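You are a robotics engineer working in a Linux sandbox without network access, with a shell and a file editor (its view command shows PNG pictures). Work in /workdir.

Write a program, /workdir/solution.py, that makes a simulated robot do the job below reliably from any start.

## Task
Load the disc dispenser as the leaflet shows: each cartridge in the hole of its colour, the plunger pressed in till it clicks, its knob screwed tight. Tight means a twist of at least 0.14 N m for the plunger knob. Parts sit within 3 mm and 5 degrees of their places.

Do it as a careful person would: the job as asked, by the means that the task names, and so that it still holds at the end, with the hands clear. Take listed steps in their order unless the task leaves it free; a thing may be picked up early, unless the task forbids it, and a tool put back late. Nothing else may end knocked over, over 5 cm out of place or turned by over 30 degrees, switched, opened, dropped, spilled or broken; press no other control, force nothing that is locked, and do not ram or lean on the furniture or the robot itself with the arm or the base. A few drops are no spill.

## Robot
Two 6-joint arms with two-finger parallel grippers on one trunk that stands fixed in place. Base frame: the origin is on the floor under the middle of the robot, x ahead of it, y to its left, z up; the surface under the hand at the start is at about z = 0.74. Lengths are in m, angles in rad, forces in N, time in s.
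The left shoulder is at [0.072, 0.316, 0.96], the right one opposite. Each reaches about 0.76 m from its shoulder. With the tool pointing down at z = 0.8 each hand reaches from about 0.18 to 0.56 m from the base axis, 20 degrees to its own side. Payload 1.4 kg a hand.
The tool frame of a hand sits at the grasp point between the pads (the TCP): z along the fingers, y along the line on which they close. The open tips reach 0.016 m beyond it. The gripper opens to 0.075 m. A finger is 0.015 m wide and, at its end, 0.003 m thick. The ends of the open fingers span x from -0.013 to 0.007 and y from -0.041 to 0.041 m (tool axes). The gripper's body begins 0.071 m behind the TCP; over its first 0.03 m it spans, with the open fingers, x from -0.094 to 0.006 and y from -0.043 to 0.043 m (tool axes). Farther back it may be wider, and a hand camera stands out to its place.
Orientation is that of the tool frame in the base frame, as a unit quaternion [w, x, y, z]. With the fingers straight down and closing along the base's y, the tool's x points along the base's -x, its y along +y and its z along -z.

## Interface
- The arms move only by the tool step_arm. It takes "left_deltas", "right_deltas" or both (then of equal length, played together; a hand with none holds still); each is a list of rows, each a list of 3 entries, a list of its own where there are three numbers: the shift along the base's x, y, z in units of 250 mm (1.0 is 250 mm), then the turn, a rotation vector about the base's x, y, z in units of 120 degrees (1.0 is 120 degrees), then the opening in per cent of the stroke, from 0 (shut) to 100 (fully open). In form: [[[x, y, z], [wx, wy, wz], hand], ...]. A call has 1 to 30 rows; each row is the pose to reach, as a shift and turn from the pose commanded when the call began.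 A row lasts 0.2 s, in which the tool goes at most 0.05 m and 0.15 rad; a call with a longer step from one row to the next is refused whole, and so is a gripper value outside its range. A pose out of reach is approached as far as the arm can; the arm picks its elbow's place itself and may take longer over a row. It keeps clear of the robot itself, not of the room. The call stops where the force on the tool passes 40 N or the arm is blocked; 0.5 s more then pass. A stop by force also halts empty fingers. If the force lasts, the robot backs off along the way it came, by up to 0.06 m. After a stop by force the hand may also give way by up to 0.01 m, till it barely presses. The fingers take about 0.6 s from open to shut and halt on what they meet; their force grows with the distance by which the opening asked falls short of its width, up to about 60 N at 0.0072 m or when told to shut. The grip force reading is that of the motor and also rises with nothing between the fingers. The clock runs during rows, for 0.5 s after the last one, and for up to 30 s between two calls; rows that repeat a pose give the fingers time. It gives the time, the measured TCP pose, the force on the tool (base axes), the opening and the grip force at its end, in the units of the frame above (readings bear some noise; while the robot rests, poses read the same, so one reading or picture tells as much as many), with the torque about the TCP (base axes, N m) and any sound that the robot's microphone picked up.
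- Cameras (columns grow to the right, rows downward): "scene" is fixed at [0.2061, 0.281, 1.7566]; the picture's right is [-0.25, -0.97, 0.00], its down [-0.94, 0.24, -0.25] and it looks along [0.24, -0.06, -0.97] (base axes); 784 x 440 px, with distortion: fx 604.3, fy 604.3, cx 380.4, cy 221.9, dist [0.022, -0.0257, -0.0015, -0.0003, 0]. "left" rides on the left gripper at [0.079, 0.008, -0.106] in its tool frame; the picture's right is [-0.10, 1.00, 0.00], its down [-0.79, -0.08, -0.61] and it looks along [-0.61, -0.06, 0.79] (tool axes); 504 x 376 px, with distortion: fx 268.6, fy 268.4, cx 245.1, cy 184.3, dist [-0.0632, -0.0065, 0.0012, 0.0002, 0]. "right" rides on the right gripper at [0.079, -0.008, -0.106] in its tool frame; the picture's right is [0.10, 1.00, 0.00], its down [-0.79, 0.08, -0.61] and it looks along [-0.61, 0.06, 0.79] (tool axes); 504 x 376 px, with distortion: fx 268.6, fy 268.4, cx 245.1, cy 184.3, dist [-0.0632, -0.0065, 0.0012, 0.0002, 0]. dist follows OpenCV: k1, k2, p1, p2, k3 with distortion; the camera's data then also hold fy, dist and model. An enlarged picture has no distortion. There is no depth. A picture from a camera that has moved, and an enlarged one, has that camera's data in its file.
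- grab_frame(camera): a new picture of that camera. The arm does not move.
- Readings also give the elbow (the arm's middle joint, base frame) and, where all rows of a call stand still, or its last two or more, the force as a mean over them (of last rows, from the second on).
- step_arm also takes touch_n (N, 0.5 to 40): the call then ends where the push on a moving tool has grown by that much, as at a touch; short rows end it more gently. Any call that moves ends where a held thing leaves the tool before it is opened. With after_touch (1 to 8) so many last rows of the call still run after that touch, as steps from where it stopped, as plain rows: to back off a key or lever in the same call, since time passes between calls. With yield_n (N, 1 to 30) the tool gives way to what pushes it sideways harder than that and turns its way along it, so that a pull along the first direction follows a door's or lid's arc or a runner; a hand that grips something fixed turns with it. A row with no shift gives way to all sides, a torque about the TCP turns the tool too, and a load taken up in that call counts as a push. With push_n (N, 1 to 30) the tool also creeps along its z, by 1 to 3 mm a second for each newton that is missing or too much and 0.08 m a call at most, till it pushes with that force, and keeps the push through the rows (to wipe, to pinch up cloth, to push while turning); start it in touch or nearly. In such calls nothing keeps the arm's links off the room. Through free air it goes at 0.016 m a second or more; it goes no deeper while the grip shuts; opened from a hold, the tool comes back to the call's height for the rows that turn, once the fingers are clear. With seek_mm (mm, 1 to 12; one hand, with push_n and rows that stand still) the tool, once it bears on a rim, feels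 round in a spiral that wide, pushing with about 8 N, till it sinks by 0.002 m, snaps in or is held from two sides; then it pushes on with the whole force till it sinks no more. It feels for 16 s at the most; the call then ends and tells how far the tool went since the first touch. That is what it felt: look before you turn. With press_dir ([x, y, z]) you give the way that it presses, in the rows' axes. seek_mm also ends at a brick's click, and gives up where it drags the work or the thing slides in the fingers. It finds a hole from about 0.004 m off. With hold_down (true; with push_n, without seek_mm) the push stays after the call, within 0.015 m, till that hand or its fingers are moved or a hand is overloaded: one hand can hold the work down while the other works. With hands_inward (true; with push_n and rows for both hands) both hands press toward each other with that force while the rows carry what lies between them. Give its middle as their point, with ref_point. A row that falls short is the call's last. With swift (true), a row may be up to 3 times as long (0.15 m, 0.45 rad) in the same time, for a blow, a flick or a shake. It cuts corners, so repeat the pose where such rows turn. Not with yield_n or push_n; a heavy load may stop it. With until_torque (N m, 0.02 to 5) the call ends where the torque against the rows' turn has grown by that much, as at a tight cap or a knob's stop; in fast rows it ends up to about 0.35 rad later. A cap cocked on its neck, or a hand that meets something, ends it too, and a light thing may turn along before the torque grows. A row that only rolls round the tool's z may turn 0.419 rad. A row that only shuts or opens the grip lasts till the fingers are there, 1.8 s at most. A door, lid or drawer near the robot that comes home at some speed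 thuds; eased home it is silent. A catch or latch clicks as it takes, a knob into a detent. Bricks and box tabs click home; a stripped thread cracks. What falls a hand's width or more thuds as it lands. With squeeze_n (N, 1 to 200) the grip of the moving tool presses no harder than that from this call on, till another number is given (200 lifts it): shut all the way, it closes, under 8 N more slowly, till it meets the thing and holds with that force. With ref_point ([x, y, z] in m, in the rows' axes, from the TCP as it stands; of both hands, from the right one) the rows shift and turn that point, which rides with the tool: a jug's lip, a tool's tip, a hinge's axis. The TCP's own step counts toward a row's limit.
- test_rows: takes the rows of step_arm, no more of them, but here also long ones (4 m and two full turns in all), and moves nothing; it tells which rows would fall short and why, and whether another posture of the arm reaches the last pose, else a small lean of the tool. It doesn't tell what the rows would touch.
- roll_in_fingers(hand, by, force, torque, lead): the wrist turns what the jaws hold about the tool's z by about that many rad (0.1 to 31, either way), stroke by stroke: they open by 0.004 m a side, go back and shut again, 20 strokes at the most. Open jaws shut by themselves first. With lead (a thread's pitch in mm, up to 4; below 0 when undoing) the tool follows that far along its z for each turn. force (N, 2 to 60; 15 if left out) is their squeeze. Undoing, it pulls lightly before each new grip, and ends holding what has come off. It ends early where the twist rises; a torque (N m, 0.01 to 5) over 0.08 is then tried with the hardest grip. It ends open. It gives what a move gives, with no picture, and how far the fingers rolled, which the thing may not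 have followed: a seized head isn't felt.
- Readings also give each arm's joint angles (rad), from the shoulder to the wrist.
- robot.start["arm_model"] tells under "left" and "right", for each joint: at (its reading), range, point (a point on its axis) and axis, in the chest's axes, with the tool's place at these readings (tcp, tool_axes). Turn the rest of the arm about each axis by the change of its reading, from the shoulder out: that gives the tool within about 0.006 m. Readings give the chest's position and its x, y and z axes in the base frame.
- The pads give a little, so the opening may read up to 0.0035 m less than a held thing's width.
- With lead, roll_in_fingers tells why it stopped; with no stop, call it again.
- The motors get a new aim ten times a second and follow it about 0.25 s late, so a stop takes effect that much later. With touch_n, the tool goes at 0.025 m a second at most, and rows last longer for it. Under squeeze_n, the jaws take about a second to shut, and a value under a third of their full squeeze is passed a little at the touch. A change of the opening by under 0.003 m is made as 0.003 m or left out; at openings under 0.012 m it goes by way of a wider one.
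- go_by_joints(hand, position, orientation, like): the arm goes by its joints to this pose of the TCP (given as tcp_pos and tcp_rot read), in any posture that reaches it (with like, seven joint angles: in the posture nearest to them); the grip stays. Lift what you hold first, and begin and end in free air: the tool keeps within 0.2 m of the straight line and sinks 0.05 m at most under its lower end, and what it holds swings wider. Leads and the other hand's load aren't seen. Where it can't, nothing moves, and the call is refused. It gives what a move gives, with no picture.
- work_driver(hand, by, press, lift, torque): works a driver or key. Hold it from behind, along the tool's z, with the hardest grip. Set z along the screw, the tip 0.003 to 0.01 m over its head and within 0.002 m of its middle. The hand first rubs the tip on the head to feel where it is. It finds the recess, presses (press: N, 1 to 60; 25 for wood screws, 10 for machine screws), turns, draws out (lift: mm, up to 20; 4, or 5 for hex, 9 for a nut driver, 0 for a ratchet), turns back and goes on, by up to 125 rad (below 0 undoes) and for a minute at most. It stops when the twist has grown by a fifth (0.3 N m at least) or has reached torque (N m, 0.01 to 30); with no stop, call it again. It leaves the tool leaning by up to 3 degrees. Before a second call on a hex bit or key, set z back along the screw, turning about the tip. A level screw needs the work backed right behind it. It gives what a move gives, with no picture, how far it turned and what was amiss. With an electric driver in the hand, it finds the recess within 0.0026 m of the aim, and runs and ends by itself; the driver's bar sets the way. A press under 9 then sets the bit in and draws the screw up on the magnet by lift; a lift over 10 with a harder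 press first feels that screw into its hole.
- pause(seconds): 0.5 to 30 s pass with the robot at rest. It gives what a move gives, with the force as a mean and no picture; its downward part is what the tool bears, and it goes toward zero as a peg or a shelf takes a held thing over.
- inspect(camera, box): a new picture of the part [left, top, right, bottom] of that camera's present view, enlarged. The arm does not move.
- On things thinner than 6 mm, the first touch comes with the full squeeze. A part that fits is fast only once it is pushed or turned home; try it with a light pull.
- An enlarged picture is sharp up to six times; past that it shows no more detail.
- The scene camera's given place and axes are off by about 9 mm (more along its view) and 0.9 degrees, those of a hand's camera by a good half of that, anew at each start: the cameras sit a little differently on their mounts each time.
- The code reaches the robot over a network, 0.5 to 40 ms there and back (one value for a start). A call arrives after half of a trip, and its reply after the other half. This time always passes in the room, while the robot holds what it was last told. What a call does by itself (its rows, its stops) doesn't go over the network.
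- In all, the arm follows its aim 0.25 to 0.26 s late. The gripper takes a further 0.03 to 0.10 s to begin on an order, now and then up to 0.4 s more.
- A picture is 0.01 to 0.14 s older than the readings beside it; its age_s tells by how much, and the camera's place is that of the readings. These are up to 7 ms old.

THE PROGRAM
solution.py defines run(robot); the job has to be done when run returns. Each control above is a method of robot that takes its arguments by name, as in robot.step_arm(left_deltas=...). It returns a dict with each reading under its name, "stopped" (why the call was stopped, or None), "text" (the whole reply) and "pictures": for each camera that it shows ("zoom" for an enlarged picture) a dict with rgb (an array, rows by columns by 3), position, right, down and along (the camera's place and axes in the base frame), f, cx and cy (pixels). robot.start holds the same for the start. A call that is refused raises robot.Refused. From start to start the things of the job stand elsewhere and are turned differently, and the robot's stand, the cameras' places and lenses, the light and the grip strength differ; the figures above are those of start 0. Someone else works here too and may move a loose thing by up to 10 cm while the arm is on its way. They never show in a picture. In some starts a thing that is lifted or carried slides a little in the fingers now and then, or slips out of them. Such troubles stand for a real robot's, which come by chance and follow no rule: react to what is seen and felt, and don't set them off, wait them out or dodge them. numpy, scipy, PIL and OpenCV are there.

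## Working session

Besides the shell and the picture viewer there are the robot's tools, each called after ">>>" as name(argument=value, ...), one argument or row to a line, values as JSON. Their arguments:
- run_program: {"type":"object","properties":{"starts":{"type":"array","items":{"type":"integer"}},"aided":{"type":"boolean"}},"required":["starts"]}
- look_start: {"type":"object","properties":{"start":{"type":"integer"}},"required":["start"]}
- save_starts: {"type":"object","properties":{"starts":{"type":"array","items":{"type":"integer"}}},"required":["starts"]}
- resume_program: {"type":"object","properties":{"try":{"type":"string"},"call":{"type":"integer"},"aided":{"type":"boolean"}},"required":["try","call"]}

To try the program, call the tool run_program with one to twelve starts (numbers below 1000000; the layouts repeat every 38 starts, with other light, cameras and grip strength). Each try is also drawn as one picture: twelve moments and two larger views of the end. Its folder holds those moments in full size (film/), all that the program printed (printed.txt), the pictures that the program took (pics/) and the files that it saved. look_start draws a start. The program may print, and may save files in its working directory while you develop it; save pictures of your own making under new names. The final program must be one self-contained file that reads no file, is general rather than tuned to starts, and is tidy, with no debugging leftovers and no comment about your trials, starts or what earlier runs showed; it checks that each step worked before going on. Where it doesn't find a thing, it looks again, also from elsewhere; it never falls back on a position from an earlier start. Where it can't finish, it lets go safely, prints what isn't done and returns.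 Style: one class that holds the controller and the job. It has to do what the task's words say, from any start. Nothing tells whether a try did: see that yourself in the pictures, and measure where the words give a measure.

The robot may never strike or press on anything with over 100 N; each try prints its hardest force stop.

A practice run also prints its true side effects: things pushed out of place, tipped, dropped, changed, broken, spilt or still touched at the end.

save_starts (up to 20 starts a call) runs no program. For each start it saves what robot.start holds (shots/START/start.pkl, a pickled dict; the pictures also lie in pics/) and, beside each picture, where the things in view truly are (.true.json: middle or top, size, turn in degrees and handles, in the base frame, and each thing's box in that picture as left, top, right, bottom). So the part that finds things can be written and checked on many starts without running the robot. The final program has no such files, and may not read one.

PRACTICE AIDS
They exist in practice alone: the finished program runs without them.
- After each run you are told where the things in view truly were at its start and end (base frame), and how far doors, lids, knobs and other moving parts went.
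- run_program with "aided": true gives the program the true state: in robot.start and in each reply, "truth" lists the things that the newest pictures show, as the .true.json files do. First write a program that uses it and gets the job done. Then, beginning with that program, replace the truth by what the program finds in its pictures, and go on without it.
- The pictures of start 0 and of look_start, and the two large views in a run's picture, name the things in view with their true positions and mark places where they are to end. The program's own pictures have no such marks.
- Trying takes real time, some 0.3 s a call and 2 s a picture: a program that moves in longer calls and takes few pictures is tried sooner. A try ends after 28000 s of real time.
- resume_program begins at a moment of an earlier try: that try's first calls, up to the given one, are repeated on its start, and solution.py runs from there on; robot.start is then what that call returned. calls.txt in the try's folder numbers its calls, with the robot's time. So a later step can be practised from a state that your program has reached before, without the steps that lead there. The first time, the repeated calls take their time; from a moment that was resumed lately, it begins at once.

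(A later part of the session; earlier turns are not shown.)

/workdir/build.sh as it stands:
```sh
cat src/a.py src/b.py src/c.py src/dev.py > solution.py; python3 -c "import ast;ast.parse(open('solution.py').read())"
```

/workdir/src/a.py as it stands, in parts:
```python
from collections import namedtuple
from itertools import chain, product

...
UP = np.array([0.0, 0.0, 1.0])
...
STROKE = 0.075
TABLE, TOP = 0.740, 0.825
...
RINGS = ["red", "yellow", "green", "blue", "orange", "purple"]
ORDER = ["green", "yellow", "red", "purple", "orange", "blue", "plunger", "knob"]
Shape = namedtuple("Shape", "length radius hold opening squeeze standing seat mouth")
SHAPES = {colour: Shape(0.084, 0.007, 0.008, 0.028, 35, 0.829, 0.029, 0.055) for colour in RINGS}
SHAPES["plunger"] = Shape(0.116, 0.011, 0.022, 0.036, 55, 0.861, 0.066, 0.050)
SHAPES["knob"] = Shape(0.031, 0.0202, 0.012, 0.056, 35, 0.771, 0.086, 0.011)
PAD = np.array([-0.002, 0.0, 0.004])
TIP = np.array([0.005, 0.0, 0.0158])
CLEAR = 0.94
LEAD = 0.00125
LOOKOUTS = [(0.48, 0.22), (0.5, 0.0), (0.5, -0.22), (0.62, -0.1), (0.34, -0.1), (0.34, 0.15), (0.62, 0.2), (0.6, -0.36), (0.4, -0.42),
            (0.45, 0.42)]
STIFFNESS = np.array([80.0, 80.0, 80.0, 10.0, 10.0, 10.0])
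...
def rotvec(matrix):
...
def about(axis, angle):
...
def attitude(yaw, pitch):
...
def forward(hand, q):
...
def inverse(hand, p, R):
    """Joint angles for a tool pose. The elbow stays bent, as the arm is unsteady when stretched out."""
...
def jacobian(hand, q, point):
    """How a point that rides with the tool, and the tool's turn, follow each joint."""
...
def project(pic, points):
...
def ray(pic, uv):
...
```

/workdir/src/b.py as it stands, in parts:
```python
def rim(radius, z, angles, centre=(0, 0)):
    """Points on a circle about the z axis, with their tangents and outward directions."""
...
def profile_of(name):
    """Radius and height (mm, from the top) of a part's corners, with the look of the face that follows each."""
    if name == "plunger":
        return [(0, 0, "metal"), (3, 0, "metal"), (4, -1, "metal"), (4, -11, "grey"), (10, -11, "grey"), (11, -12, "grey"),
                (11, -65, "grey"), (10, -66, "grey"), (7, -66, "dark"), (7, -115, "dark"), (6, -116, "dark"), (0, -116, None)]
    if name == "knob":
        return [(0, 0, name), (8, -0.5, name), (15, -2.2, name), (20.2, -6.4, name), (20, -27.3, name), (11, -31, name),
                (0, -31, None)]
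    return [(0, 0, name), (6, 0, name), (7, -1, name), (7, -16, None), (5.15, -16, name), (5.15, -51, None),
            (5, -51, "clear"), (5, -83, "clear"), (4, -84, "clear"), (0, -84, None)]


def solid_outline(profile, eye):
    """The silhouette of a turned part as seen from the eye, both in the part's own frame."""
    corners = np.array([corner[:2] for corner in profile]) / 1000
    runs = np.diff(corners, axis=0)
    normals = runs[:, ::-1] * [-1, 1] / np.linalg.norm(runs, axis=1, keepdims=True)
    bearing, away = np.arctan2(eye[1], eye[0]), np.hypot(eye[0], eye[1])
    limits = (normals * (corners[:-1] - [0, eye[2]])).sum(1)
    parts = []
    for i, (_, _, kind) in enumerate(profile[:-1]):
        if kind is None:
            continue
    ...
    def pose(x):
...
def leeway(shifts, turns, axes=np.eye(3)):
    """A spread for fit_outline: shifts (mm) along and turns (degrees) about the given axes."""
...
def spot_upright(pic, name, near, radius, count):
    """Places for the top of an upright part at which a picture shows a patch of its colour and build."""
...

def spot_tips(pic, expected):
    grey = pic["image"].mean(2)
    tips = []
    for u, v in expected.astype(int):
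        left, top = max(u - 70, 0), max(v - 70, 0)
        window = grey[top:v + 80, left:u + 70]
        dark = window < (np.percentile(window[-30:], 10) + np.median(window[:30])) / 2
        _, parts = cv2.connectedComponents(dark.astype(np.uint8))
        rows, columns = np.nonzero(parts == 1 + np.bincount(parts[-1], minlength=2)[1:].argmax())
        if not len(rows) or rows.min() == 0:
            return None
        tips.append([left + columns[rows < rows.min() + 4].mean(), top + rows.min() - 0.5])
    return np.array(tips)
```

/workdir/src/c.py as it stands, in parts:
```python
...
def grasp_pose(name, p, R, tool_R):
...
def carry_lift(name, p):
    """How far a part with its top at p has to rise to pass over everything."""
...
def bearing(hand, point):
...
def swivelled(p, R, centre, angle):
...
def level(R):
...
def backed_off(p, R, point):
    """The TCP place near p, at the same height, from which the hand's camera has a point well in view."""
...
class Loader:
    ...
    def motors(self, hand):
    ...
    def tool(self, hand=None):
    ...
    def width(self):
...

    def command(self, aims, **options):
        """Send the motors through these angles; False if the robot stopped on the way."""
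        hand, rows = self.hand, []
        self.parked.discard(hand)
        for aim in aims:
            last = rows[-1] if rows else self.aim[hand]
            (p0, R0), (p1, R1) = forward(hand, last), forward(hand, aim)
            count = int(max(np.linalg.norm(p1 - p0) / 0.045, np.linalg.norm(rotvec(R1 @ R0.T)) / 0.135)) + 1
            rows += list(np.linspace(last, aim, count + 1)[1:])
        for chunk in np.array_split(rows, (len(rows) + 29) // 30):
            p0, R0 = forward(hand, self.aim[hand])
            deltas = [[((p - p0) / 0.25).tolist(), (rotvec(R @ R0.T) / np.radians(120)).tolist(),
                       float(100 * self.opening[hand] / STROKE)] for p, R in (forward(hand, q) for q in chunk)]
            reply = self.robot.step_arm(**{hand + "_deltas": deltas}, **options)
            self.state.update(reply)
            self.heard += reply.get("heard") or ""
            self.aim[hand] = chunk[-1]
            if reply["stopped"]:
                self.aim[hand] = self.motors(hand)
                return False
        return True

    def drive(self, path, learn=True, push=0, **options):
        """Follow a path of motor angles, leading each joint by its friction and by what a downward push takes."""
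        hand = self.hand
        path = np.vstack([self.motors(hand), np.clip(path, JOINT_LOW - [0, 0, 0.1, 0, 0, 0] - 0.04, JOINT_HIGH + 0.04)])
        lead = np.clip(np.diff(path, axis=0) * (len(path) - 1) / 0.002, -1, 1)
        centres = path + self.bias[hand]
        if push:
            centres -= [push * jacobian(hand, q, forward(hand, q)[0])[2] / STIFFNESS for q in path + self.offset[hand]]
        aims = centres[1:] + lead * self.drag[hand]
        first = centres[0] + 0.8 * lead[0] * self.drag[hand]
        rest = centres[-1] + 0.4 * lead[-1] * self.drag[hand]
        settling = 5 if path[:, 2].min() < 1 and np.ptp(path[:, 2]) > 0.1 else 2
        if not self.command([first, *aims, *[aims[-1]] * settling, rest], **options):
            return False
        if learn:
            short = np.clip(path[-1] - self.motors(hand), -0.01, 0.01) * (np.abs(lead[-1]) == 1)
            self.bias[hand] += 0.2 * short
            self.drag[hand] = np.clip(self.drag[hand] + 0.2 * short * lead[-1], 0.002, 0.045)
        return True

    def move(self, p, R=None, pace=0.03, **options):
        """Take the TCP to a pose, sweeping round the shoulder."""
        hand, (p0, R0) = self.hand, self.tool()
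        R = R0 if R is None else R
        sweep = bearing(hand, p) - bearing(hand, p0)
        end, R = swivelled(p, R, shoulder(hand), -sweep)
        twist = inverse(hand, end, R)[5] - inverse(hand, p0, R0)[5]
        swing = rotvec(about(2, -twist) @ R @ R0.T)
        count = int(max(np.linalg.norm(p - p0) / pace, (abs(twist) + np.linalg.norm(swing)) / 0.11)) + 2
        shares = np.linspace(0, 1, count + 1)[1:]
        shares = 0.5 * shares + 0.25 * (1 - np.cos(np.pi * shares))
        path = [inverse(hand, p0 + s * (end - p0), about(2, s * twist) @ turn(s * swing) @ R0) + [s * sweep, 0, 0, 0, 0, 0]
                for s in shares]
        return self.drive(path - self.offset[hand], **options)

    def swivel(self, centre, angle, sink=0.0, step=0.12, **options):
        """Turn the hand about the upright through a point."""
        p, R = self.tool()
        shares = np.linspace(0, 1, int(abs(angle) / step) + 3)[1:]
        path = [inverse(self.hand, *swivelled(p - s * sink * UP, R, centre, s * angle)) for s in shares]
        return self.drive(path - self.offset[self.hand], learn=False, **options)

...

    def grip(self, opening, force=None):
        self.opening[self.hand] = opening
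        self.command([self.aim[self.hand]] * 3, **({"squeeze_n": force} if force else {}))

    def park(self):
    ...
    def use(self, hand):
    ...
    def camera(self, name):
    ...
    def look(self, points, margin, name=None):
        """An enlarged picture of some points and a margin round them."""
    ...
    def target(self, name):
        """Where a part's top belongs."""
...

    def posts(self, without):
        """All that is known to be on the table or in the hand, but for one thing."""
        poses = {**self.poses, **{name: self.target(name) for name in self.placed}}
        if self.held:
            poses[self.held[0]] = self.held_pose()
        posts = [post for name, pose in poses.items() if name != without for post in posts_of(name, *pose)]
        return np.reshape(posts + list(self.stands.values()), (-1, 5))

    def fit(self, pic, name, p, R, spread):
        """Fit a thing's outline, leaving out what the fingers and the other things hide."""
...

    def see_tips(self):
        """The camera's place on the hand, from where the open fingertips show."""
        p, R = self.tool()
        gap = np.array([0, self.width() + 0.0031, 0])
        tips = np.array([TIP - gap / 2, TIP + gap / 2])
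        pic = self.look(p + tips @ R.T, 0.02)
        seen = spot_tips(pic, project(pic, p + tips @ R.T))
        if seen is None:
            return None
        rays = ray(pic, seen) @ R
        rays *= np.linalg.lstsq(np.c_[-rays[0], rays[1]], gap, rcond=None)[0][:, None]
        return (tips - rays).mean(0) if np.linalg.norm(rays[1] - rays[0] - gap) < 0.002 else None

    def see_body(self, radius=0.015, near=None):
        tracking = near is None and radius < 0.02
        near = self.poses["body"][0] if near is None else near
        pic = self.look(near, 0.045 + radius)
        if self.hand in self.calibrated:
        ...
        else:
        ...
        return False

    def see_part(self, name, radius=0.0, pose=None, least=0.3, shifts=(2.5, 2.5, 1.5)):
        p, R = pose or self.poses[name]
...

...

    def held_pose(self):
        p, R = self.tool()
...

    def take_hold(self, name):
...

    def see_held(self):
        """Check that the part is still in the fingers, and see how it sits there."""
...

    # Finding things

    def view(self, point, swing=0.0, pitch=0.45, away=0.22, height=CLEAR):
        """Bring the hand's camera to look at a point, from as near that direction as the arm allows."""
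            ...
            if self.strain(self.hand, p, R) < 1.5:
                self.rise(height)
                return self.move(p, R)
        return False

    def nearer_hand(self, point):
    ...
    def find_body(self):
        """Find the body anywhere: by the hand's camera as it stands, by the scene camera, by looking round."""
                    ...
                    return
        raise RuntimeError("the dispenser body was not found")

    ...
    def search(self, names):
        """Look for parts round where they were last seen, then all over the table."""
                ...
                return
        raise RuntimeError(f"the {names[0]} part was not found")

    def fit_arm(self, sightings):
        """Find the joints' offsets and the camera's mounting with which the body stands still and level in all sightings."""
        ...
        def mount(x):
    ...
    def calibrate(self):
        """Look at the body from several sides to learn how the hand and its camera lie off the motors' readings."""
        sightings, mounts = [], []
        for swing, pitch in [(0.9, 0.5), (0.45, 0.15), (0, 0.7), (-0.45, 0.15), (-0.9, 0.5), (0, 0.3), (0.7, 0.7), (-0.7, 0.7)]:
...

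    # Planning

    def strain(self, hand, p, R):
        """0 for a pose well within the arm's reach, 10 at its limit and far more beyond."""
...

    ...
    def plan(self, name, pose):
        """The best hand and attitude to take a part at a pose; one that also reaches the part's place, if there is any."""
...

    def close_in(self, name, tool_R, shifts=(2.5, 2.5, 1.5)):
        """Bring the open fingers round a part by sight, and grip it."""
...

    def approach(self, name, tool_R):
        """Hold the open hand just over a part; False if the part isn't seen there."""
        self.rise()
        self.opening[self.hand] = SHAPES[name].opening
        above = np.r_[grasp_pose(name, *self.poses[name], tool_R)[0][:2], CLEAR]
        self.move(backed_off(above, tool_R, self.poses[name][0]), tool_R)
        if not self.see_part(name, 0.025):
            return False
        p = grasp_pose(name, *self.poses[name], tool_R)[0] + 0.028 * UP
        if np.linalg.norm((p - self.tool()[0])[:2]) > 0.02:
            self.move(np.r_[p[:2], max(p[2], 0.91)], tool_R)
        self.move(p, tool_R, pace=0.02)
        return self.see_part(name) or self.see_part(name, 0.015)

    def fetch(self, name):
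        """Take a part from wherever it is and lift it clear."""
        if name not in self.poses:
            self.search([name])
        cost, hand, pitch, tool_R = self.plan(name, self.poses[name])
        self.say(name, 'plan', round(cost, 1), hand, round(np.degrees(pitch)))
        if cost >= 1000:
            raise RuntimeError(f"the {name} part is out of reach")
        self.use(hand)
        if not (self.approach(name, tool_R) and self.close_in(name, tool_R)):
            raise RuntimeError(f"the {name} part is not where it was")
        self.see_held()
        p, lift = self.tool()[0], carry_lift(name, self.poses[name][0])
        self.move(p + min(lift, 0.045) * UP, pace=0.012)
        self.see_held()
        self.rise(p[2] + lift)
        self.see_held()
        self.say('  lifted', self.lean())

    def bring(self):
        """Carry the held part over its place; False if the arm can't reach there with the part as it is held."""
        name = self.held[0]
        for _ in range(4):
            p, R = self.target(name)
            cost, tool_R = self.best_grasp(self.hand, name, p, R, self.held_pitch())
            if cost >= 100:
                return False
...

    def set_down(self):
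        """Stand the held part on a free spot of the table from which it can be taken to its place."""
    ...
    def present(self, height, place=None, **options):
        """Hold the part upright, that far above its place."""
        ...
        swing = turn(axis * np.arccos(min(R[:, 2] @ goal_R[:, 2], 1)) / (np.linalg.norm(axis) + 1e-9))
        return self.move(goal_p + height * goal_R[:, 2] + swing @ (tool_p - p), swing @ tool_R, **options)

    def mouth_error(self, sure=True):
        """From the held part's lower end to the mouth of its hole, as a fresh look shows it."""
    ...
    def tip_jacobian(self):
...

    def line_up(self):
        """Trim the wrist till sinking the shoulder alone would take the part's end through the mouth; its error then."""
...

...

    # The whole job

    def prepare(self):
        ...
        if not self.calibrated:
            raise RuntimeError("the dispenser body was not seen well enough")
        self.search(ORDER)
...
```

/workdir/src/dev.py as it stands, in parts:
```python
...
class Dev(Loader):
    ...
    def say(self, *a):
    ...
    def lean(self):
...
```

```bash
cd /workdir; cp -r src src_v2; python3 - <<'E'
import re
def sub(path, old, new):
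    s=open(path).read(); assert s.count(old)==1,(path,old,s.count(old)); open(path,'w').write(s.replace(old,new))
def between(path, a, b, new):
    s=open(path).read(); i=s.index(a); j=s.index(b,i) if b else len(s); open(path,'w').write(s[:i]+new+s[j:])
A,B,C='src/a.py','src/b.py','src/c.py'
sub(A,'Shape(0.031, 0.0202, 0.012, 0.056, 35,','Shape(0.031, 0.0202, 0.012, 0.060, 35,')
sub(A,'LEAD = 0.00125\n','LEAD = 0.00125\nTIGHT = 0.36\n')
between(B,'    if name == "plunger":\n        return [(0, 0, "metal")','    if name == "knob":','''    if name == "plunger":
        return [(0, -0.2, "metal"), (2.8, -0.2, "metal"), (3.6, -1, "metal"), (3.6, -12.1, "grey"), (9.75, -12.1, "grey"),
                (10.75, -13.1, "grey"), (10.75, -65.8, "grey"), (6.8, -65.8, "dark"), (6.8, -115, "dark"),
                (5.8, -115.9, "dark"), (0, -115.9, None)]
''')
between(B,'    return [(0, 0, name), (6, 0, name)','\n\ndef solid_outline','''    return [(0, -0.1, name), (5.8, -0.1, name), (6.87, -1.2, name), (6.87, -15.9, None), (5, -15.9, name), (5, -51, None),
            (4.9, -51, "clear"), (4.9, -83, "clear"), (3.9, -83.9, "clear"), (0, -83.9, None)]
''')
between(B,'def spot_tips',None,'''def spot_tips(grey, expected):
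    """Where the two dark fingers end, near the pixels at which they are expected."""
    tips = []
    for u, v in expected.astype(int):
        left, top = max(u - 70, 0), max(v - 70, 0)
        window = grey[top:v + 80, left:u + 70]
        dark = window < (np.percentile(window[-30:], 10) + np.median(window[:30])) / 2
        _, parts = cv2.connectedComponents(dark.astype(np.uint8))
        rows, columns = np.nonzero(parts == 1 + np.bincount(parts[-1], minlength=2)[1:].argmax())
        if not len(rows) or rows.min() == 0:
            return None
        tips.append([left + columns[rows < rows.min() + 4].mean(), top + rows.min() - 0.5])
    return np.array(tips)
''')
sub(C,'"""Send the motors through these angles; False if the robot stopped on the way."""','"""Send the motors through these angles."""')
between(C,'            if reply["stopped"]:','    def drive(','''            if reply["stopped"]:
                self.find_aim()
                raise RuntimeError(reply["stopped"])

    def find_aim(self):
        """After a stop, tell from the motors' effort at which angles they now aim."""
        hand, reply = self.hand, self.robot.pause(seconds=2)
        self.state.update(reply)
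        q = self.motors(hand)
        effort = np.r_[reply.get(hand + "_mean force", reply[hand + "_wrist_force"]), reply[hand + "_moment"]]
        self.aim[hand] = q - jacobian(hand, q, forward(hand, q)[0]).T @ effort / STIFFNESS

''')
sub(C,'def drive(self, path, learn=True, push=0, **options):','def drive(self, path, learn=True, push=0):')
sub(C,'''        if not self.command([first, *aims, *[aims[-1]] * settling, rest], **options):
            return False
''','''        self.command([first, *aims, *[aims[-1]] * settling, rest])
''')
sub(C,'''0.002, 0.045)
        return True
''','''0.002, 0.045)
''')
sub(C,'''        return self.drive(path - self.offset[hand], **options)''','''        self.drive(path - self.offset[hand], **options)''')
between(C,'    def swivel(self','    def grip(','''    def swivel(self, centre, angle, sink=0.0, push=0):
        """Turn the hand about the upright through a point."""
        p, R = self.tool()
        shares = np.linspace(0, 1, int(abs(angle) / 0.11) + 2)[1:]
        path = [inverse(self.hand, *swivelled(p - s * sink * UP, R, centre, s * angle)) for s in shares]
        self.drive(path - self.offset[self.hand], learn=False, push=push)

    def nudge(self, change, **options):
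        self.drive([self.motors(self.hand) + change], **options)

    def press(self, force):
        self.nudge(np.zeros(6), learn=False, push=force)

    def rise(self, height=CLEAR, **options):
        p = self.tool()[0]
        if p[2] < height - 0.008:
            self.move(np.r_[p[:2], height], **options)

''')
between(C,'    def posts(self','    def posts(self','''    def pose(self, name):
        return self.held_pose() if self.held and self.held[0] == name else self.poses[name]

    def height(self, name):
        """How far above its place a part's top was last known to be."""
        p, R = self.target(name)
        return (self.pose(name)[0] - p) @ R[:, 2]

    def entered(self, name):
        """Whether a part was last known to be in its hole, or on the stud."""
        if name not in self.poses:
            return False
        (p, R), height = self.target(name), self.height(name)
        aside = np.linalg.norm(self.pose(name)[0] - p - height * R[:, 2])
        return aside < 0.008 and -0.008 < height < SHAPES[name].mouth - 0.002

''')
between(C,'    def see_tips(self','    def see_body(','''    def fingertips(self):
        p, R = self.tool()
        return p + (TIP + np.outer([-0.5, 0.5], [0, STROKE + 0.0031, 0])) @ R.T

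    def fit_mount(self, pics):
        """Find the camera's place on the hand from the open fingertips, which alone stay dark in all pictures."""
        (p, R), tips = self.tool(), self.fingertips()
        seen = spot_tips(np.max([pic["image"].mean(2) for pic in pics], 0), project(pics[-1], tips))
        if seen is None:
            return False
        rays, gap = ray(pics[-1], seen), tips[1] - tips[0]
        rays *= np.linalg.lstsq(np.c_[-rays[0], rays[1]], gap, rcond=None)[0][:, None]
        if np.linalg.norm(rays[1] - rays[0] - gap) > 0.002:
            return False
        self.mount[self.hand] = R.T @ ((tips - rays).mean(0) - p), self.mount[self.hand][1]
        return True

''')
between(C,'    def see_part(self','    def held_pose(','''    def look_at(self, name, p, R, margin=0.012):
        return self.look([p, p - R[:, 2] * SHAPES[name].length], SHAPES[name].radius + margin)

    def see_part(self, name, radius=0.0, pose=None, least=0.3):
        """Find a standing part at or round a pose, trying farther along the line of sight while it fits badly."""
        p, R = pose or self.poses[name]
        pic = self.look_at(name, p, R, 0.012 + radius)
        axes = about(2, np.arctan2(*(p - pic["p"])[1::-1]))
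        guesses = [(p, R, 2.5), (p, R, 8)] + [(*spot, 8) for spot in (spot_upright(pic, name, p, radius, 2) if radius else [])]
        best = least - 0.05
        for p, R, depth in guesses:
            p, R, share = self.fit(pic, name, p, R, leeway([depth, 2.5, 1.5], [1, 1, 0], axes))
            if share > best + 0.05:
                best, self.poses[name] = share, (p, R)
            if best > 0.72:
                break
        return best > least

    def see_seated(self, name, height):
        """Whether a part shows in its hole or on the stud, about that far above its place."""
        if not self.see_body():
            return False
        p, R = self.target(name)
        p = p + height * R[:, 2]
        p, R, share = self.fit(self.look_at(name, p, R), name, p, R, leeway([0.4, 0.4, 4], [0.7, 0.7, 0]))
        if share > 0.3:
            self.poses[name] = p, R
        return share > 0.3

    def follow(self, name, radius=0.0):
        """Look at a part anew. One that sits in the body is followed by way of the body."""
        if not self.entered(name):
            return self.see_part(name, radius)
        height, seen = self.height(name), self.see_body(max(radius, 0.015))
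        p, R = self.target(name)
        self.poses[name] = p + height * R[:, 2], R
        return seen

''')
between(C,'    def see_held(self','    # Finding things','''    def see_held(self, whole=False):
        """Check that the part is still in the fingers, and see how it has slid and pivoted there.

        Its distance from the camera is trusted only when its whole length shows.
        """
        name, (p, R), (tool_p, tool_R) = self.held[0], self.held_pose(), self.tool()
        if self.width() < min(1.1 * SHAPES[name].radius, 0.0065):
            self.poses[name], self.held = (p, R), None
            raise RuntimeError(f"the {name} part is not in the fingers")
        pic, best = self.look_at(name, p, R), 0.2
        axes = np.c_[np.cross(tool_R[:, 1], R[:, 2]), tool_R[:, 1], R[:, 2]]
        for slide, pivot in [(1, 1), (5, 5), (7, 20)]:
            spread = leeway([slide * (1 if whole and name != "knob" else 0.1), 0.4, slide], [0.5, pivot, 0], axes)
            spread[:3, 4] = np.cross(spread[3:, 4], p - tool_p - tool_R @ PAD)
            seen_p, seen_R, share = self.fit(pic, name, p, R, spread)
            if share > best + 0.05:
                best, self.held = share, (name, tool_R.T @ (seen_p - tool_p), tool_R.T @ seen_R)
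            if best > 0.7 or (best > 0.35 and pivot > 1):
                break
        return best > 0.2

''')
sub(C,'''                self.rise(height)
                return self.move(p, R)
''','''                self.rise(height)
                self.move(p, R)
                return True
''')
sub(C,'raise RuntimeError("the dispenser body was not found")','raise LookupError("the dispenser body was not found")')
sub(C,'raise RuntimeError(f"the {names[0]} part was not found")','raise LookupError(f"the {names[0]} part was not found")')
between(C,'        sightings, mounts = [], []','    # Planning','''        sightings, pics = [], []
        for swing, pitch in [(0.9, 0.5), (0.45, 0.15), (0, 0.7), (-0.45, 0.15), (-0.9, 0.5), (0, 0.3), (0.7, 0.7), (-0.7, 0.7)] * 2:
            near = np.r_[self.poses["body"][0][:2], TOP]
            if not self.view(near, swing, pitch):
                continue
            if self.see_body(0.05, near) or self.see_body(0.13, near):
                camera, (p, R) = self.camera(self.hand), self.poses["body"]
                sightings.append((self.motors(self.hand), camera["R"].T @ (p - camera["p"]), camera["R"].T @ R))
            pics.append(self.look(self.fingertips(), 0.02))
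            if len(sightings) >= 5 and self.fit_mount(pics):
                self.fit_arm(sightings)
                return

''')
between(C,'    def close_in(self','    def bring(','''    def approach(self, name, tool_R):
        """Hold the open hand just over a part."""
        self.rise()
        self.opening[self.hand] = SHAPES[name].opening
        top, R = self.poses[name]
        above = np.r_[grasp_pose(name, top, R, tool_R)[0][:2], CLEAR]
        self.move(backed_off(above, tool_R, top - R[:, 2] * SHAPES[name].length / 2), tool_R)
        if self.follow(name, 0.025):
            p = grasp_pose(name, *self.poses[name], tool_R)[0] + 0.028 * UP
            if np.linalg.norm((p - self.tool()[0])[:2]) > 0.02:
                self.move(np.r_[p[:2], max(p[2], 0.91)], tool_R)
            self.move(p, tool_R, pace=0.02)
            if self.follow(name) or self.follow(name, 0.025):
                return
        raise RuntimeError(f"the {name} part is not where it was")

    def close_in(self, name, tool_R):
        """Bring the open fingers round a part by sight, and grip it."""
        lead = np.zeros(3)
        for attempt in range(4):
            self.move(grasp_pose(name, *self.poses[name], tool_R)[0] + lead, tool_R, pace=0.02)
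            if not self.follow(name):
                raise RuntimeError(f"the {name} part is not between the fingers")
            miss = grasp_pose(name, *self.poses[name], tool_R)[0] - self.tool()[0]
            if np.linalg.norm(miss) < 0.0025 + 0.0005 * attempt:
                break
            lead += 0.7 * miss * (attempt > 0)
        self.take_hold(name)
        self.grip(0, SHAPES[name].squeeze)
        self.take_hold(name)
        self.say('  gripped', attempt, (miss * 1000).round(1), self.width())

    def grasp(self, name):
        cost, hand, pitch, tool_R = self.plan(name, self.poses[name])
        self.say(name, 'plan', round(cost, 1), hand, round(np.degrees(pitch)))
        if cost >= 1000:
            raise RuntimeError(f"the {name} part is out of reach")
        self.use(hand)
        self.approach(name, tool_R)
        self.close_in(name, tool_R)

    def fetch(self, name):
        """Take a part from wherever it is and lift it clear."""
        if name not in self.poses:
            self.search([name])
        self.grasp(name)
        self.see_held()
        p, lift = self.tool()[0], carry_lift(name, self.poses[name][0])
        self.move(p + min(lift, 0.045) * UP, pace=0.012)
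        self.see_held()
        self.rise(p[2] + lift)
        self.see_held(whole=True)
        self.say('  lifted', self.lean())

''')
sub(C,'''            self.see_held()
            if not self.see_body(0.03):''','''            self.see_held(whole=True)
            if not self.see_body(0.03):''')
sub(C,'''            self.see_held()
            self.present(height, (p''','''            self.see_held(whole=True)
            self.present(height, (p''')
sub(C,'        return self.move(goal_p + height','        self.move(goal_p + height')
between(C,'    def line_up(self','    # The whole job','''    def line_up(self, beyond):
        """Trim the wrist till sinking the shoulder alone would take the part's end through the mouth; its error then.

        The aim lies that much beyond the mouth as the camera sees it.
        """
        sight = (self.poses["body"][0] - self.camera(self.hand)["p"]) * [1, 1, 0]
        for trims in range(10):
            error, J = self.mouth_error() + beyond * sight / np.linalg.norm(sight), self.tip_jacobian()
            change = np.linalg.solve(J[:, [1, 3, 4]], error)
            trim = J[:, 3:5] @ change[1:]
            self.say('    trim', trims, (error * 1000).round(1), (trim * 1000).round(1), self.lean())
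            if np.linalg.norm(trim[:2]) < 0.001 + 0.0001 * max(trims - 4, 0):
                return error
            if min(-error[2], trim[2] - error[2]) < 0.0025 or -error[2] > 0.016:
                self.present(SHAPES[self.held[0]].mouth + 0.008, pace=0.006)
            else:
                self.nudge(np.r_[0, 0, 0, change[1:], 0])
        return None

    def enter(self):
        """Bring the held part's lower end into its hole, or onto the stud; False if it stays on the rim."""
        name, mouth = self.held[0], SHAPES[self.held[0]].mouth
        self.present(mouth + 0.017, pace=0.015)
        self.mouth_error()
        for beyond in np.array([0.3, 1, -1, 2.3, -2.3, 0, 3.6, -3.6]) / 1000:
            self.present(mouth + 0.007, pace=0.006)
            error = self.line_up(beyond)
            for depth in [] if error is None else [0.008, 0.012, 0.015]:
                self.nudge(np.r_[0, (error[2] - depth) / self.tip_jacobian()[2, 1], 0, 0, 0, 0], learn=False)
                error = self.mouth_error()
                self.say('  dived', beyond * 1000, depth * 1000, (error * 1000).round(1), self.lean())
                if np.linalg.norm(error[:2]) > abs(beyond) + 0.003 or (depth > 0.01 and error[2] < 0.001):
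                    break
                if error[2] > (0.003 if name == "knob" else 0.0045):
                    return True
            self.move(self.tool()[0] + 0.012 * UP, pace=0.006)
        self.present(mouth + 0.017, pace=0.015)
        return False

    def sink(self, height, enough):
        """Lower the held part in its hole, and see that it followed."""
        name = self.held[0]
        for extra in (0, 0.003, 0.007):
            if self.height(name) > enough:
                self.present(height - extra, pace=0.007, learn=False)
                self.mouth_error(sure=False)
                self.say('  sunk', round(self.height(name) * 1000, 1), self.lean())
        if self.height(name) > enough + 0.008:
            raise RuntimeError(f"the {name} part sticks in its hole")

    def let_go(self):
        name = self.held[0]
        self.poses[name], self.held = self.held_pose(), None
        self.grip(SHAPES[name].opening)

    def seat_cartridge(self, name):
        self.sink(0.025, 0.033)
        self.sink(-0.003, 0.002)
        self.let_go()
        return self.see_in_place(name, 0) and self.height(name) < 0.002

    def seat_plunger(self, name):
        """Press the plunger in, harder and harder, till it clicks."""
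        self.sink(0.027, 0.034)
        self.sink(0.008, 0.014)
        for force in range(6, 34, 3):
            if "snap" in self.heard:
                break
            self.press(force)
        self.say('  pressed', force, self.heard)
        self.press(force - 3)
        self.press(0)
        self.let_go()
        return self.see_in_place(name, 0) and self.height(name) < (0.002 if "snap" in self.heard else 0.0003)

    def see_in_place(self, name, height):
        """Draw the hand back and look, from other sides if need be, whether a part sits in the body."""
        self.rise(min(self.tool()[0][2] + 0.035, CLEAR), pace=0.015)
        for swing in (None, 0, 0.8, -0.8):
            if swing is not None and self.view(self.poses["body"][0], swing) and not self.see_body(0.03):
                self.find_body()
            if self.see_seated(name, height):
                self.say('  placed', round(self.height(name) * 1000, 1))
                return True
        return False

    def install(self, name):
        """One attempt at getting a part into its place; whether it is there and fast."""
        if not self.entered(name):
            if not self.held:
                self.fetch(name)
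            if not (self.bring() and self.enter()):
                self.set_down()
                return False
        if name == "knob":
            return self.screw_knob()
        if not self.held:
            self.grasp(name)
        return self.seat_plunger(name) if name == "plunger" else self.seat_cartridge(name)

    def recover(self, name):
        """After a mishap, bring the hand clear and, if the part isn't in it, look for the part anew."""
        if self.held and (self.entered(name) or self.width() < 0.0065):
            self.press(0)
            self.let_go()
        if self.held:
            self.rise(self.tool()[0][2] + carry_lift(name, self.held_pose()[0]), pace=0.015)
            if self.see_held(whole=True):
                return
            self.set_down()
        self.grip(max(self.opening[self.hand], SHAPES[name].opening))
        if name in self.poses and np.linalg.norm((self.poses[name][0] - self.poses["body"][0])[:2]) < 0.07:
            for height in [max(self.height(name), 0)] * self.entered(name) + [0.002]:
                if self.see_in_place(name, height):
                    return
        self.search([other for other in ORDER if other not in self.placed and (other == name or {other, name} <= set(RINGS))])

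    # Screwing the knob

    def stroke_plan(self):
        """The hand, its attitude at the start of a stroke, and the stroke's angle."""
        centre, ways = self.target("knob")[0], []
        for hand, pitch in product(self.calibrated, np.radians(np.arange(15, 66, 5))):
            yaws = bearing(hand, centre) + np.arange(-1.3, 1.31, 0.05)
            free = [yaw for yaw in yaws if self.strain(hand, *grasp_pose("knob", centre, np.eye(3), attitude(yaw, pitch))) < 3]
            if free:
                ways.append((2 * pitch ** 2 - np.ptp(free) + 0.3 * (hand != self.hand), hand, attitude(max(free), pitch), np.ptp(free)))
        if not ways:
            raise RuntimeError("the knob is out of reach")
        return min(ways, key=lambda way: way[0])[1:]

    def twist_knob(self, angle):
        """Turn the held knob clockwise in short steps, pressing it down; True once it resists or takes the body along."""
        heading, steps = self.poses["body"][1], int(angle / 0.25) + 1
        self.press(6)
        moments = []
        for _ in range(steps):
            self.swivel(self.held_pose()[0], -angle / steps, angle / steps / (2 * np.pi) * LEAD, push=6)
            twist = self.state[self.hand + "_moment"][2]
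            moments.append(twist)
            if twist > TIGHT or (twist > 0.2 and self.see_body() and rotvec(heading @ self.poses["body"][1].T)[2] > 0.06):
                self.say('  tight', moments)
                return True
        self.say('  stroke', moments, 'call', self.robot.n)
        return False

    def screw_knob(self):
        """Screw the knob down stroke by stroke; whether it ends tight and seated."""
        if self.held:
            self.press(0)
            self.let_go()
            if not (self.see_in_place("knob", 0.005) and self.entered("knob")):
                return False
        hand, tool_R, angle = self.stroke_plan()
        self.say('strokes', hand, round(angle, 2), np.degrees(np.arccos(-tool_R[2, 2])).round())
        self.use(hand)
        self.approach("knob", tool_R)
        for _ in range(int(40 / angle) + 1):
            p, R = self.target("knob")
            self.poses["knob"] = p + 0.002 * UP, R
            self.close_in("knob", tool_R)
            self.say('  body', self.poses["body"][0], np.degrees(rotvec(level(self.poses["body"][1]))[2]).round(1))
            tight = self.twist_knob(angle)
            self.press(0)
            self.let_go()
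            if tight:
                return self.see_in_place("knob", 0) and self.height("knob") < 0.0025
            self.swivel(self.target("knob")[0], rotvec(tool_R @ self.tool()[1].T)[2])
        return False

''')
between(C,'            raise RuntimeError("the dispenser body was not seen well enough")',None,'''            raise LookupError("the dispenser body was not seen well enough")
        self.search(ORDER)

    def persist(self, name):
        reason = "it would not go home"
        for attempt in range(8):
            try:
                if attempt:
                    self.recover(name)
                if self.install(name):
                    return
                self.say('  AGAIN', name)
            except (RuntimeError, self.robot.Refused) as mishap:
                self.say('  MISHAP', mishap, 'call', self.robot.n)
                reason = mishap
        raise RuntimeError(f"the {name} part could not be put in place: {reason}")

    def withdraw(self):
        """Leave what is held in its hole or on the table, and take the hands out of the way."""
        if self.held and self.entered(self.held[0]):
            self.let_go()
        elif self.held:
            self.rise(self.tool()[0][2] + carry_lift(self.held[0], self.held_pose()[0]))
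            self.set_down()
        self.park()

    def load(self):
        try:
            self.prepare()
            for name in ORDER:
                self.heard = ""
                self.persist(name)
                self.placed.append(name)
        except (RuntimeError, LookupError, self.robot.Refused) as trouble:
            print("Not done:", ", ".join(name for name in ORDER if name not in self.placed), "-", trouble)
            self.say('FAILED', trouble)
        try:
            self.withdraw()
        except (RuntimeError, self.robot.Refused) as trouble:
            print("The hand could not be taken clear:", trouble)
''')
E
sh build.sh; grep -h "heard" runs/020_start*/say.txt | sed 's/.*REPLY [0-9]* //' | sort | uniq -c | sort -rn | head -20
```

```text
      4 {'heard': 'snap'}
      2 {'stopped': 'stopped in row 8 (right hand): the arm was blocked; the commanded pose is now the measured one', 'heard': 'snap'}
```

```bash
cd /workdir; python3 - <<'E'
import re,numpy as np
for s in (1,2,4,12,18,29,33):
    say=open(f'runs/020_start{s}/say.txt').read().split('\n')
    i=[k for k,l in enumerate(say) if ' pressed ' in l][0]; t1=float(say[i].split()[0]); t0=[float(l.split()[0]) for l in say[:i] if 'sunk' in l][-1]
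    hand=[l for l in say if 'plunger plan' in l][-1].split()[-2:]
    print('==',s,say[i],hand)
    for b in open(f'runs/020_start{s}/texts.txt').read().split('## ')[1:]:
        c=float(re.search(r'clock: ([\d.]+)',b)[1])
        if t0-1<c<t1+3.5:
            print('  ',c,*[re.search(hand[0]+k+r': (.*)',b)[1] for k in ('_tcp_pos','_wrist_force','_moment')],*re.findall(r'^(?:stopped|heard).*',b,re.M))
E
```

```text
== 1  531   pressed 21 snap ['right', '45']
   521.4 [0.5712, -0.0644, 0.8725] [-4.2, -2.0, 0.1] [0.0, -0.02, -0.03]
   523.3 [0.5707, -0.0651, 0.8657] [-0.4, 0.0, 2.7] [0.11, -0.21, -0.03]
   524.8 [0.5699, -0.0646, 0.861] [0.3, 0.6, 7.6] [0.03, -0.15, -0.02]
   526.3 [0.5694, -0.0655, 0.8599] [0.1, 0.0, 10.9] [0.04, -0.08, -0.02]
   528.4 [0.5711, -0.0634, 0.8622] [0.9, -0.7, 1.3] [-0.05, 0.1, -0.03] stopped in row 5 (right hand): the arm was blocked; the commanded pose is now the measured one
   531.0 [0.5716, -0.0637, 0.8612] [-0.9, 0.0, 0.8] [-0.08, -0.13, -0.11] heard: snap stopped in row 8 (right hand): the arm was blocked; the commanded pose is now the measured one
   533.6 [0.5713, -0.0636, 0.8613] [-1.0, -0.9, 1.4] [0.03, -0.22, -0.02] stopped in row 8 (right hand): the arm was blocked; the commanded pose is now the measured one
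== 2  446   pressed 21 snap ['right', '30']
   438.6 [0.4577, 0.0148, 0.8816] [1.5, 0.6, 1.5] [0.0, 0.05, 0.01]
   440.3 [0.4572, 0.0147, 0.8737] [-0.7, -0.8, 1.9] [0.15, -0.08, 0.04]
   441.9 [0.4562, 0.0151, 0.8703] [2.5, 0.5, 9.0] [0.0, 0.08, 0.03]
   443.4 [0.4557, 0.0149, 0.8695] [1.9, 1.9, 13.1] [-0.05, 0.09, 0.0]
   444.9 [0.4547, 0.0148, 0.8684] [1.2, 0.1, 14.3] [-0.08, 0.1, 0.02]
   446.4 [0.4535, 0.014, 0.8668] [-1.5, -0.6, 16.5] [-0.05, -0.08, -0.02] heard: snap
   447.9 [0.4535, 0.014, 0.8668] [-0.2, 0.4, 18.1] [-0.06, 0.02, 0.01]
== 4  495   pressed 21 snap ['right', '40']
   487.3 [0.453, -0.009, 0.8842] [0.6, -0.2, 0.9] [-0.07, 0.04, 0.04]
   489.0 [0.4521, -0.0094, 0.882] [0.0, -0.4, 1.9] [0.13, -0.21, 0.01]
   490.5 [0.4501, -0.0107, 0.8717] [1.7, 1.4, 2.0] [0.08, -0.16, 0.04]
   492.0 [0.449, -0.0112, 0.8697] [-1.0, -1.5, 9.6] [-0.01, -0.03, 0.01]
   493.5 [0.4477, -0.0106, 0.8683] [-2.1, -2.2, 13.5] [-0.04, -0.01, 0.03]
   495.0 [0.4483, -0.0111, 0.8666] [0.0, -0.8, 15.9] [-0.05, 0.02, -0.02] heard: snap
   496.5 [0.4483, -0.0109, 0.8664] [-1.5, -2.0, 16.3] [0.04, -0.06, 0.01]
   498.4 [0.4523, -0.0099, 0.8716] [-2.5, -1.6, -0.4] [0.04, -0.13, -0.06]
== 12  368   pressed 21 snap ['right', '35']
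   359.7 [0.5089, -0.0039, 0.8899] [-0.8, 0.1, 1.0] [-0.06, 0.02, -0.04]
   361.4 [0.508, -0.0037, 0.887] [1.1, 0.4, 2.7] [0.04, -0.07, 0.0]
   363.0 [0.5073, -0.0028, 0.8777] [2.8, 1.6, 4.1] [0.06, -0.14, 0.0]
   364.5 [0.5057, -0.0022, 0.8759] [0.3, 0.2, 9.4] [-0.02, -0.07, 0.02]
   366.0 [0.5047, -0.0025, 0.8743] [-0.5, -0.5, 11.9] [0.0, -0.03, 0.04]
   367.5 [0.5037, -0.0023, 0.8725] [1.5, 0.3, 16.2] [0.08, 0.09, 0.03] heard: snap
   369.0 [0.5035, -0.0025, 0.8722] [-3.4, -2.3, 14.2] [0.05, 0.08, 0.03]
   370.9 [0.5075, -0.0016, 0.8788] [1.9, 0.8, 1.3] [0.01, 0.0, -0.07]
== 18  445   pressed 33  ['left', '50']
   423.4 [0.5599, 0.0887, 0.8801] [0.7, 0.2, 0.0] [-0.04, -0.01, 0.02]
   425.3 [0.559, 0.0892, 0.8766] [0.4, -0.4, 1.9] [-0.13, -0.24, -0.05]
   426.9 [0.5577, 0.0892, 0.8735] [1.8, -1.1, 6.0] [-0.06, -0.28, -0.03]
   428.4 [0.5561, 0.0899, 0.8705] [-0.2, 0.7, 8.7] [-0.05, -0.2, -0.01]
   430.4 [0.5584, 0.0893, 0.8746] [-1.6, 1.3, 2.8] [0.09, -0.03, 0.07] stopped in row 5 (left hand): the arm was blocked (hand on something outside); the commanded pose is now the measured one
   433.0 [0.5581, 0.0888, 0.8736] [-2.1, 1.4, 3.1] [0.11, -0.03, 0.08] stopped in row 8 (left hand): the arm was blocked (hand on something outside); the commanded pose is now the measured one
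   435.7 [0.5582, 0.0885, 0.8734] [-2.1, 0.2, 4.7] [0.11, -0.04, 0.05] stopped in row 8 (left hand): the arm was blocked (hand on something outside); the commanded pose is now the measured one
   438.5 [0.5578, 0.0888, 0.8727] [-3.4, 2.0, 3.8] [0.08, -0.07, 0.07] stopped in row 9 (left hand): the arm was blocked (hand on something outside); the commanded pose is now the measured one
   440.6 [0.5577, 0.0884, 0.8725] [-5.0, 2.0, 3.9] [0.01, -0.04, 0.03] stopped in row 8 (left hand): the arm was blocked (hand on something outside); the commanded pose is now the measured one
   442.6 [0.5573, 0.0886, 0.8717] [-3.9, 2.4, 4.0] [0.1, -0.09, 0.01] stopped in row 8 (left hand): the arm was blocked (hand on something outside); the commanded pose is now the measured one
   444.6 [0.5572, 0.089, 0.8715] [-1.5, -0.4, 3.1] [0.04, -0.05, 0.09] stopped in row 8 (left hand): the arm was blocked (hand on something outside); the commanded pose is now the measured one
   446.6 [0.5577, 0.0879, 0.8721] [-5.1, 2.7, 4.0] [0.04, 0.0, 0.02] stopped in row 8 (left hand): the arm was blocked (hand on something outside); the commanded pose is now the measured one
   448.1 [0.5585, 0.088, 0.8733] [-7.2, 2.7, 3.1] [0.0, -0.13, 0.08]
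== 29  559   pressed 24 snap ['right', '45']
   547.1 [0.592, -0.0059, 0.8923] [-0.1, 0.3, 0.2] [0.0, 0.05, 0.03]
   549.1 [0.5891, -0.0064, 0.8869] [0.4, 0.5, 2.4] [0.07, -0.15, 0.0]
   550.6 [0.5878, -0.0068, 0.8788] [2.2, 0.7, 4.9] [-0.06, 0.13, -0.01]
   552.1 [0.5871, -0.0068, 0.8753] [2.0, 0.8, 9.3] [-0.1, 0.18, 0.02]
   554.1 [0.5901, -0.0071, 0.8791] [0.3, 0.1, 2.6] [-0.1, 0.23, -0.01] stopped in row 5 (right hand): the arm was blocked; the commanded pose is now the measured one
   556.8 [0.5952, -0.0048, 0.8819] [0.5, -0.3, 1.5] [-0.14, 0.27, -0.03] stopped in row 8 (right hand): the arm was blocked; the commanded pose is now the measured one
   559.4 [0.5972, -0.0036, 0.881] [-1.0, 0.2, 0.7] [-0.12, 0.14, -0.03] heard: snap stopped in row 8 (right hand): the arm was blocked; the commanded pose is now the measured one
   562.0 [0.5973, -0.0045, 0.88] [1.1, 0.4, 1.4] [-0.2, 0.2, -0.06] stopped in row 8 (right hand): the arm was blocked; the commanded pose is now the measured one
== 33  364   pressed 21 snap ['right', '25']
   356.1 [0.4306, 0.0079, 0.8842] [1.5, 1.0, -0.7] [-0.08, -0.03, -0.02]
   357.9 [0.4295, 0.0076, 0.8819] [0.4, 0.4, 2.8] [0.04, -0.01, -0.05]
   359.4 [0.43, 0.0074, 0.8737] [1.6, 1.1, 6.4] [0.02, -0.05, -0.04]
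   361.0 [0.4295, 0.0074, 0.8727] [0.5, 1.2, 11.4] [-0.1, 0.05, -0.01]
   362.5 [0.4287, 0.0075, 0.8718] [0.6, 0.2, 13.8] [-0.07, 0.01, -0.05]
   364.0 [0.4278, 0.0065, 0.8702] [0.1, 0.3, 17.0] [0.08, -0.07, 0.03] heard: snap
   365.5 [0.4278, 0.0068, 0.8702] [2.4, 3.0, 18.9] [-0.1, 0.08, -0.01]
```

```bash
cd /workdir; cat > dev/ed.py <<'E'
def sub(path, old, new):
    s=open(path).read(); assert s.count(old)==1,(path,old,s.count(old)); open(path,'w').write(s.replace(old,new))
def between(path, a, b, new):
    s=open(path).read(); i=s.index(a); j=s.index(b,i) if b else len(s); open(path,'w').write(s[:i]+new+s[j:])
A,B,C='src/a.py','src/b.py','src/c.py'
E
python3 - <<'E'
exec(open('dev/ed.py').read())
sub(A,'from itertools','from contextlib import suppress\nfrom itertools')
sub(C,'''            reply = self.robot.step_arm(**{hand + "_deltas": deltas}, **options)
            self.state.update(reply)
            self.heard += reply.get("heard") or ""
''','''            reply = self.read(self.robot.step_arm(**{hand + "_deltas": deltas}, **options))
''')
sub(C,'''        hand, reply = self.hand, self.robot.pause(seconds=2)
        self.state.update(reply)
''','''        hand, reply = self.hand, self.read(self.robot.pause(seconds=2))
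''')
sub(C,'''    def command(self''','''    def read(self, reply):
        self.state.update(reply)
        self.heard += reply.get("heard") or ""
        return reply

    def command(self''')
sub(C,'''            self.press(force)
        self.say('  pressed', force, self.heard)
        self.press(force - 3)
''','''            with suppress(RuntimeError):  # a hard push may count as a blocked arm
                self.press(force)
        self.say('  pressed', force - 3, self.heard)
''')
E
sh build.sh
```

```text
(no output)
```

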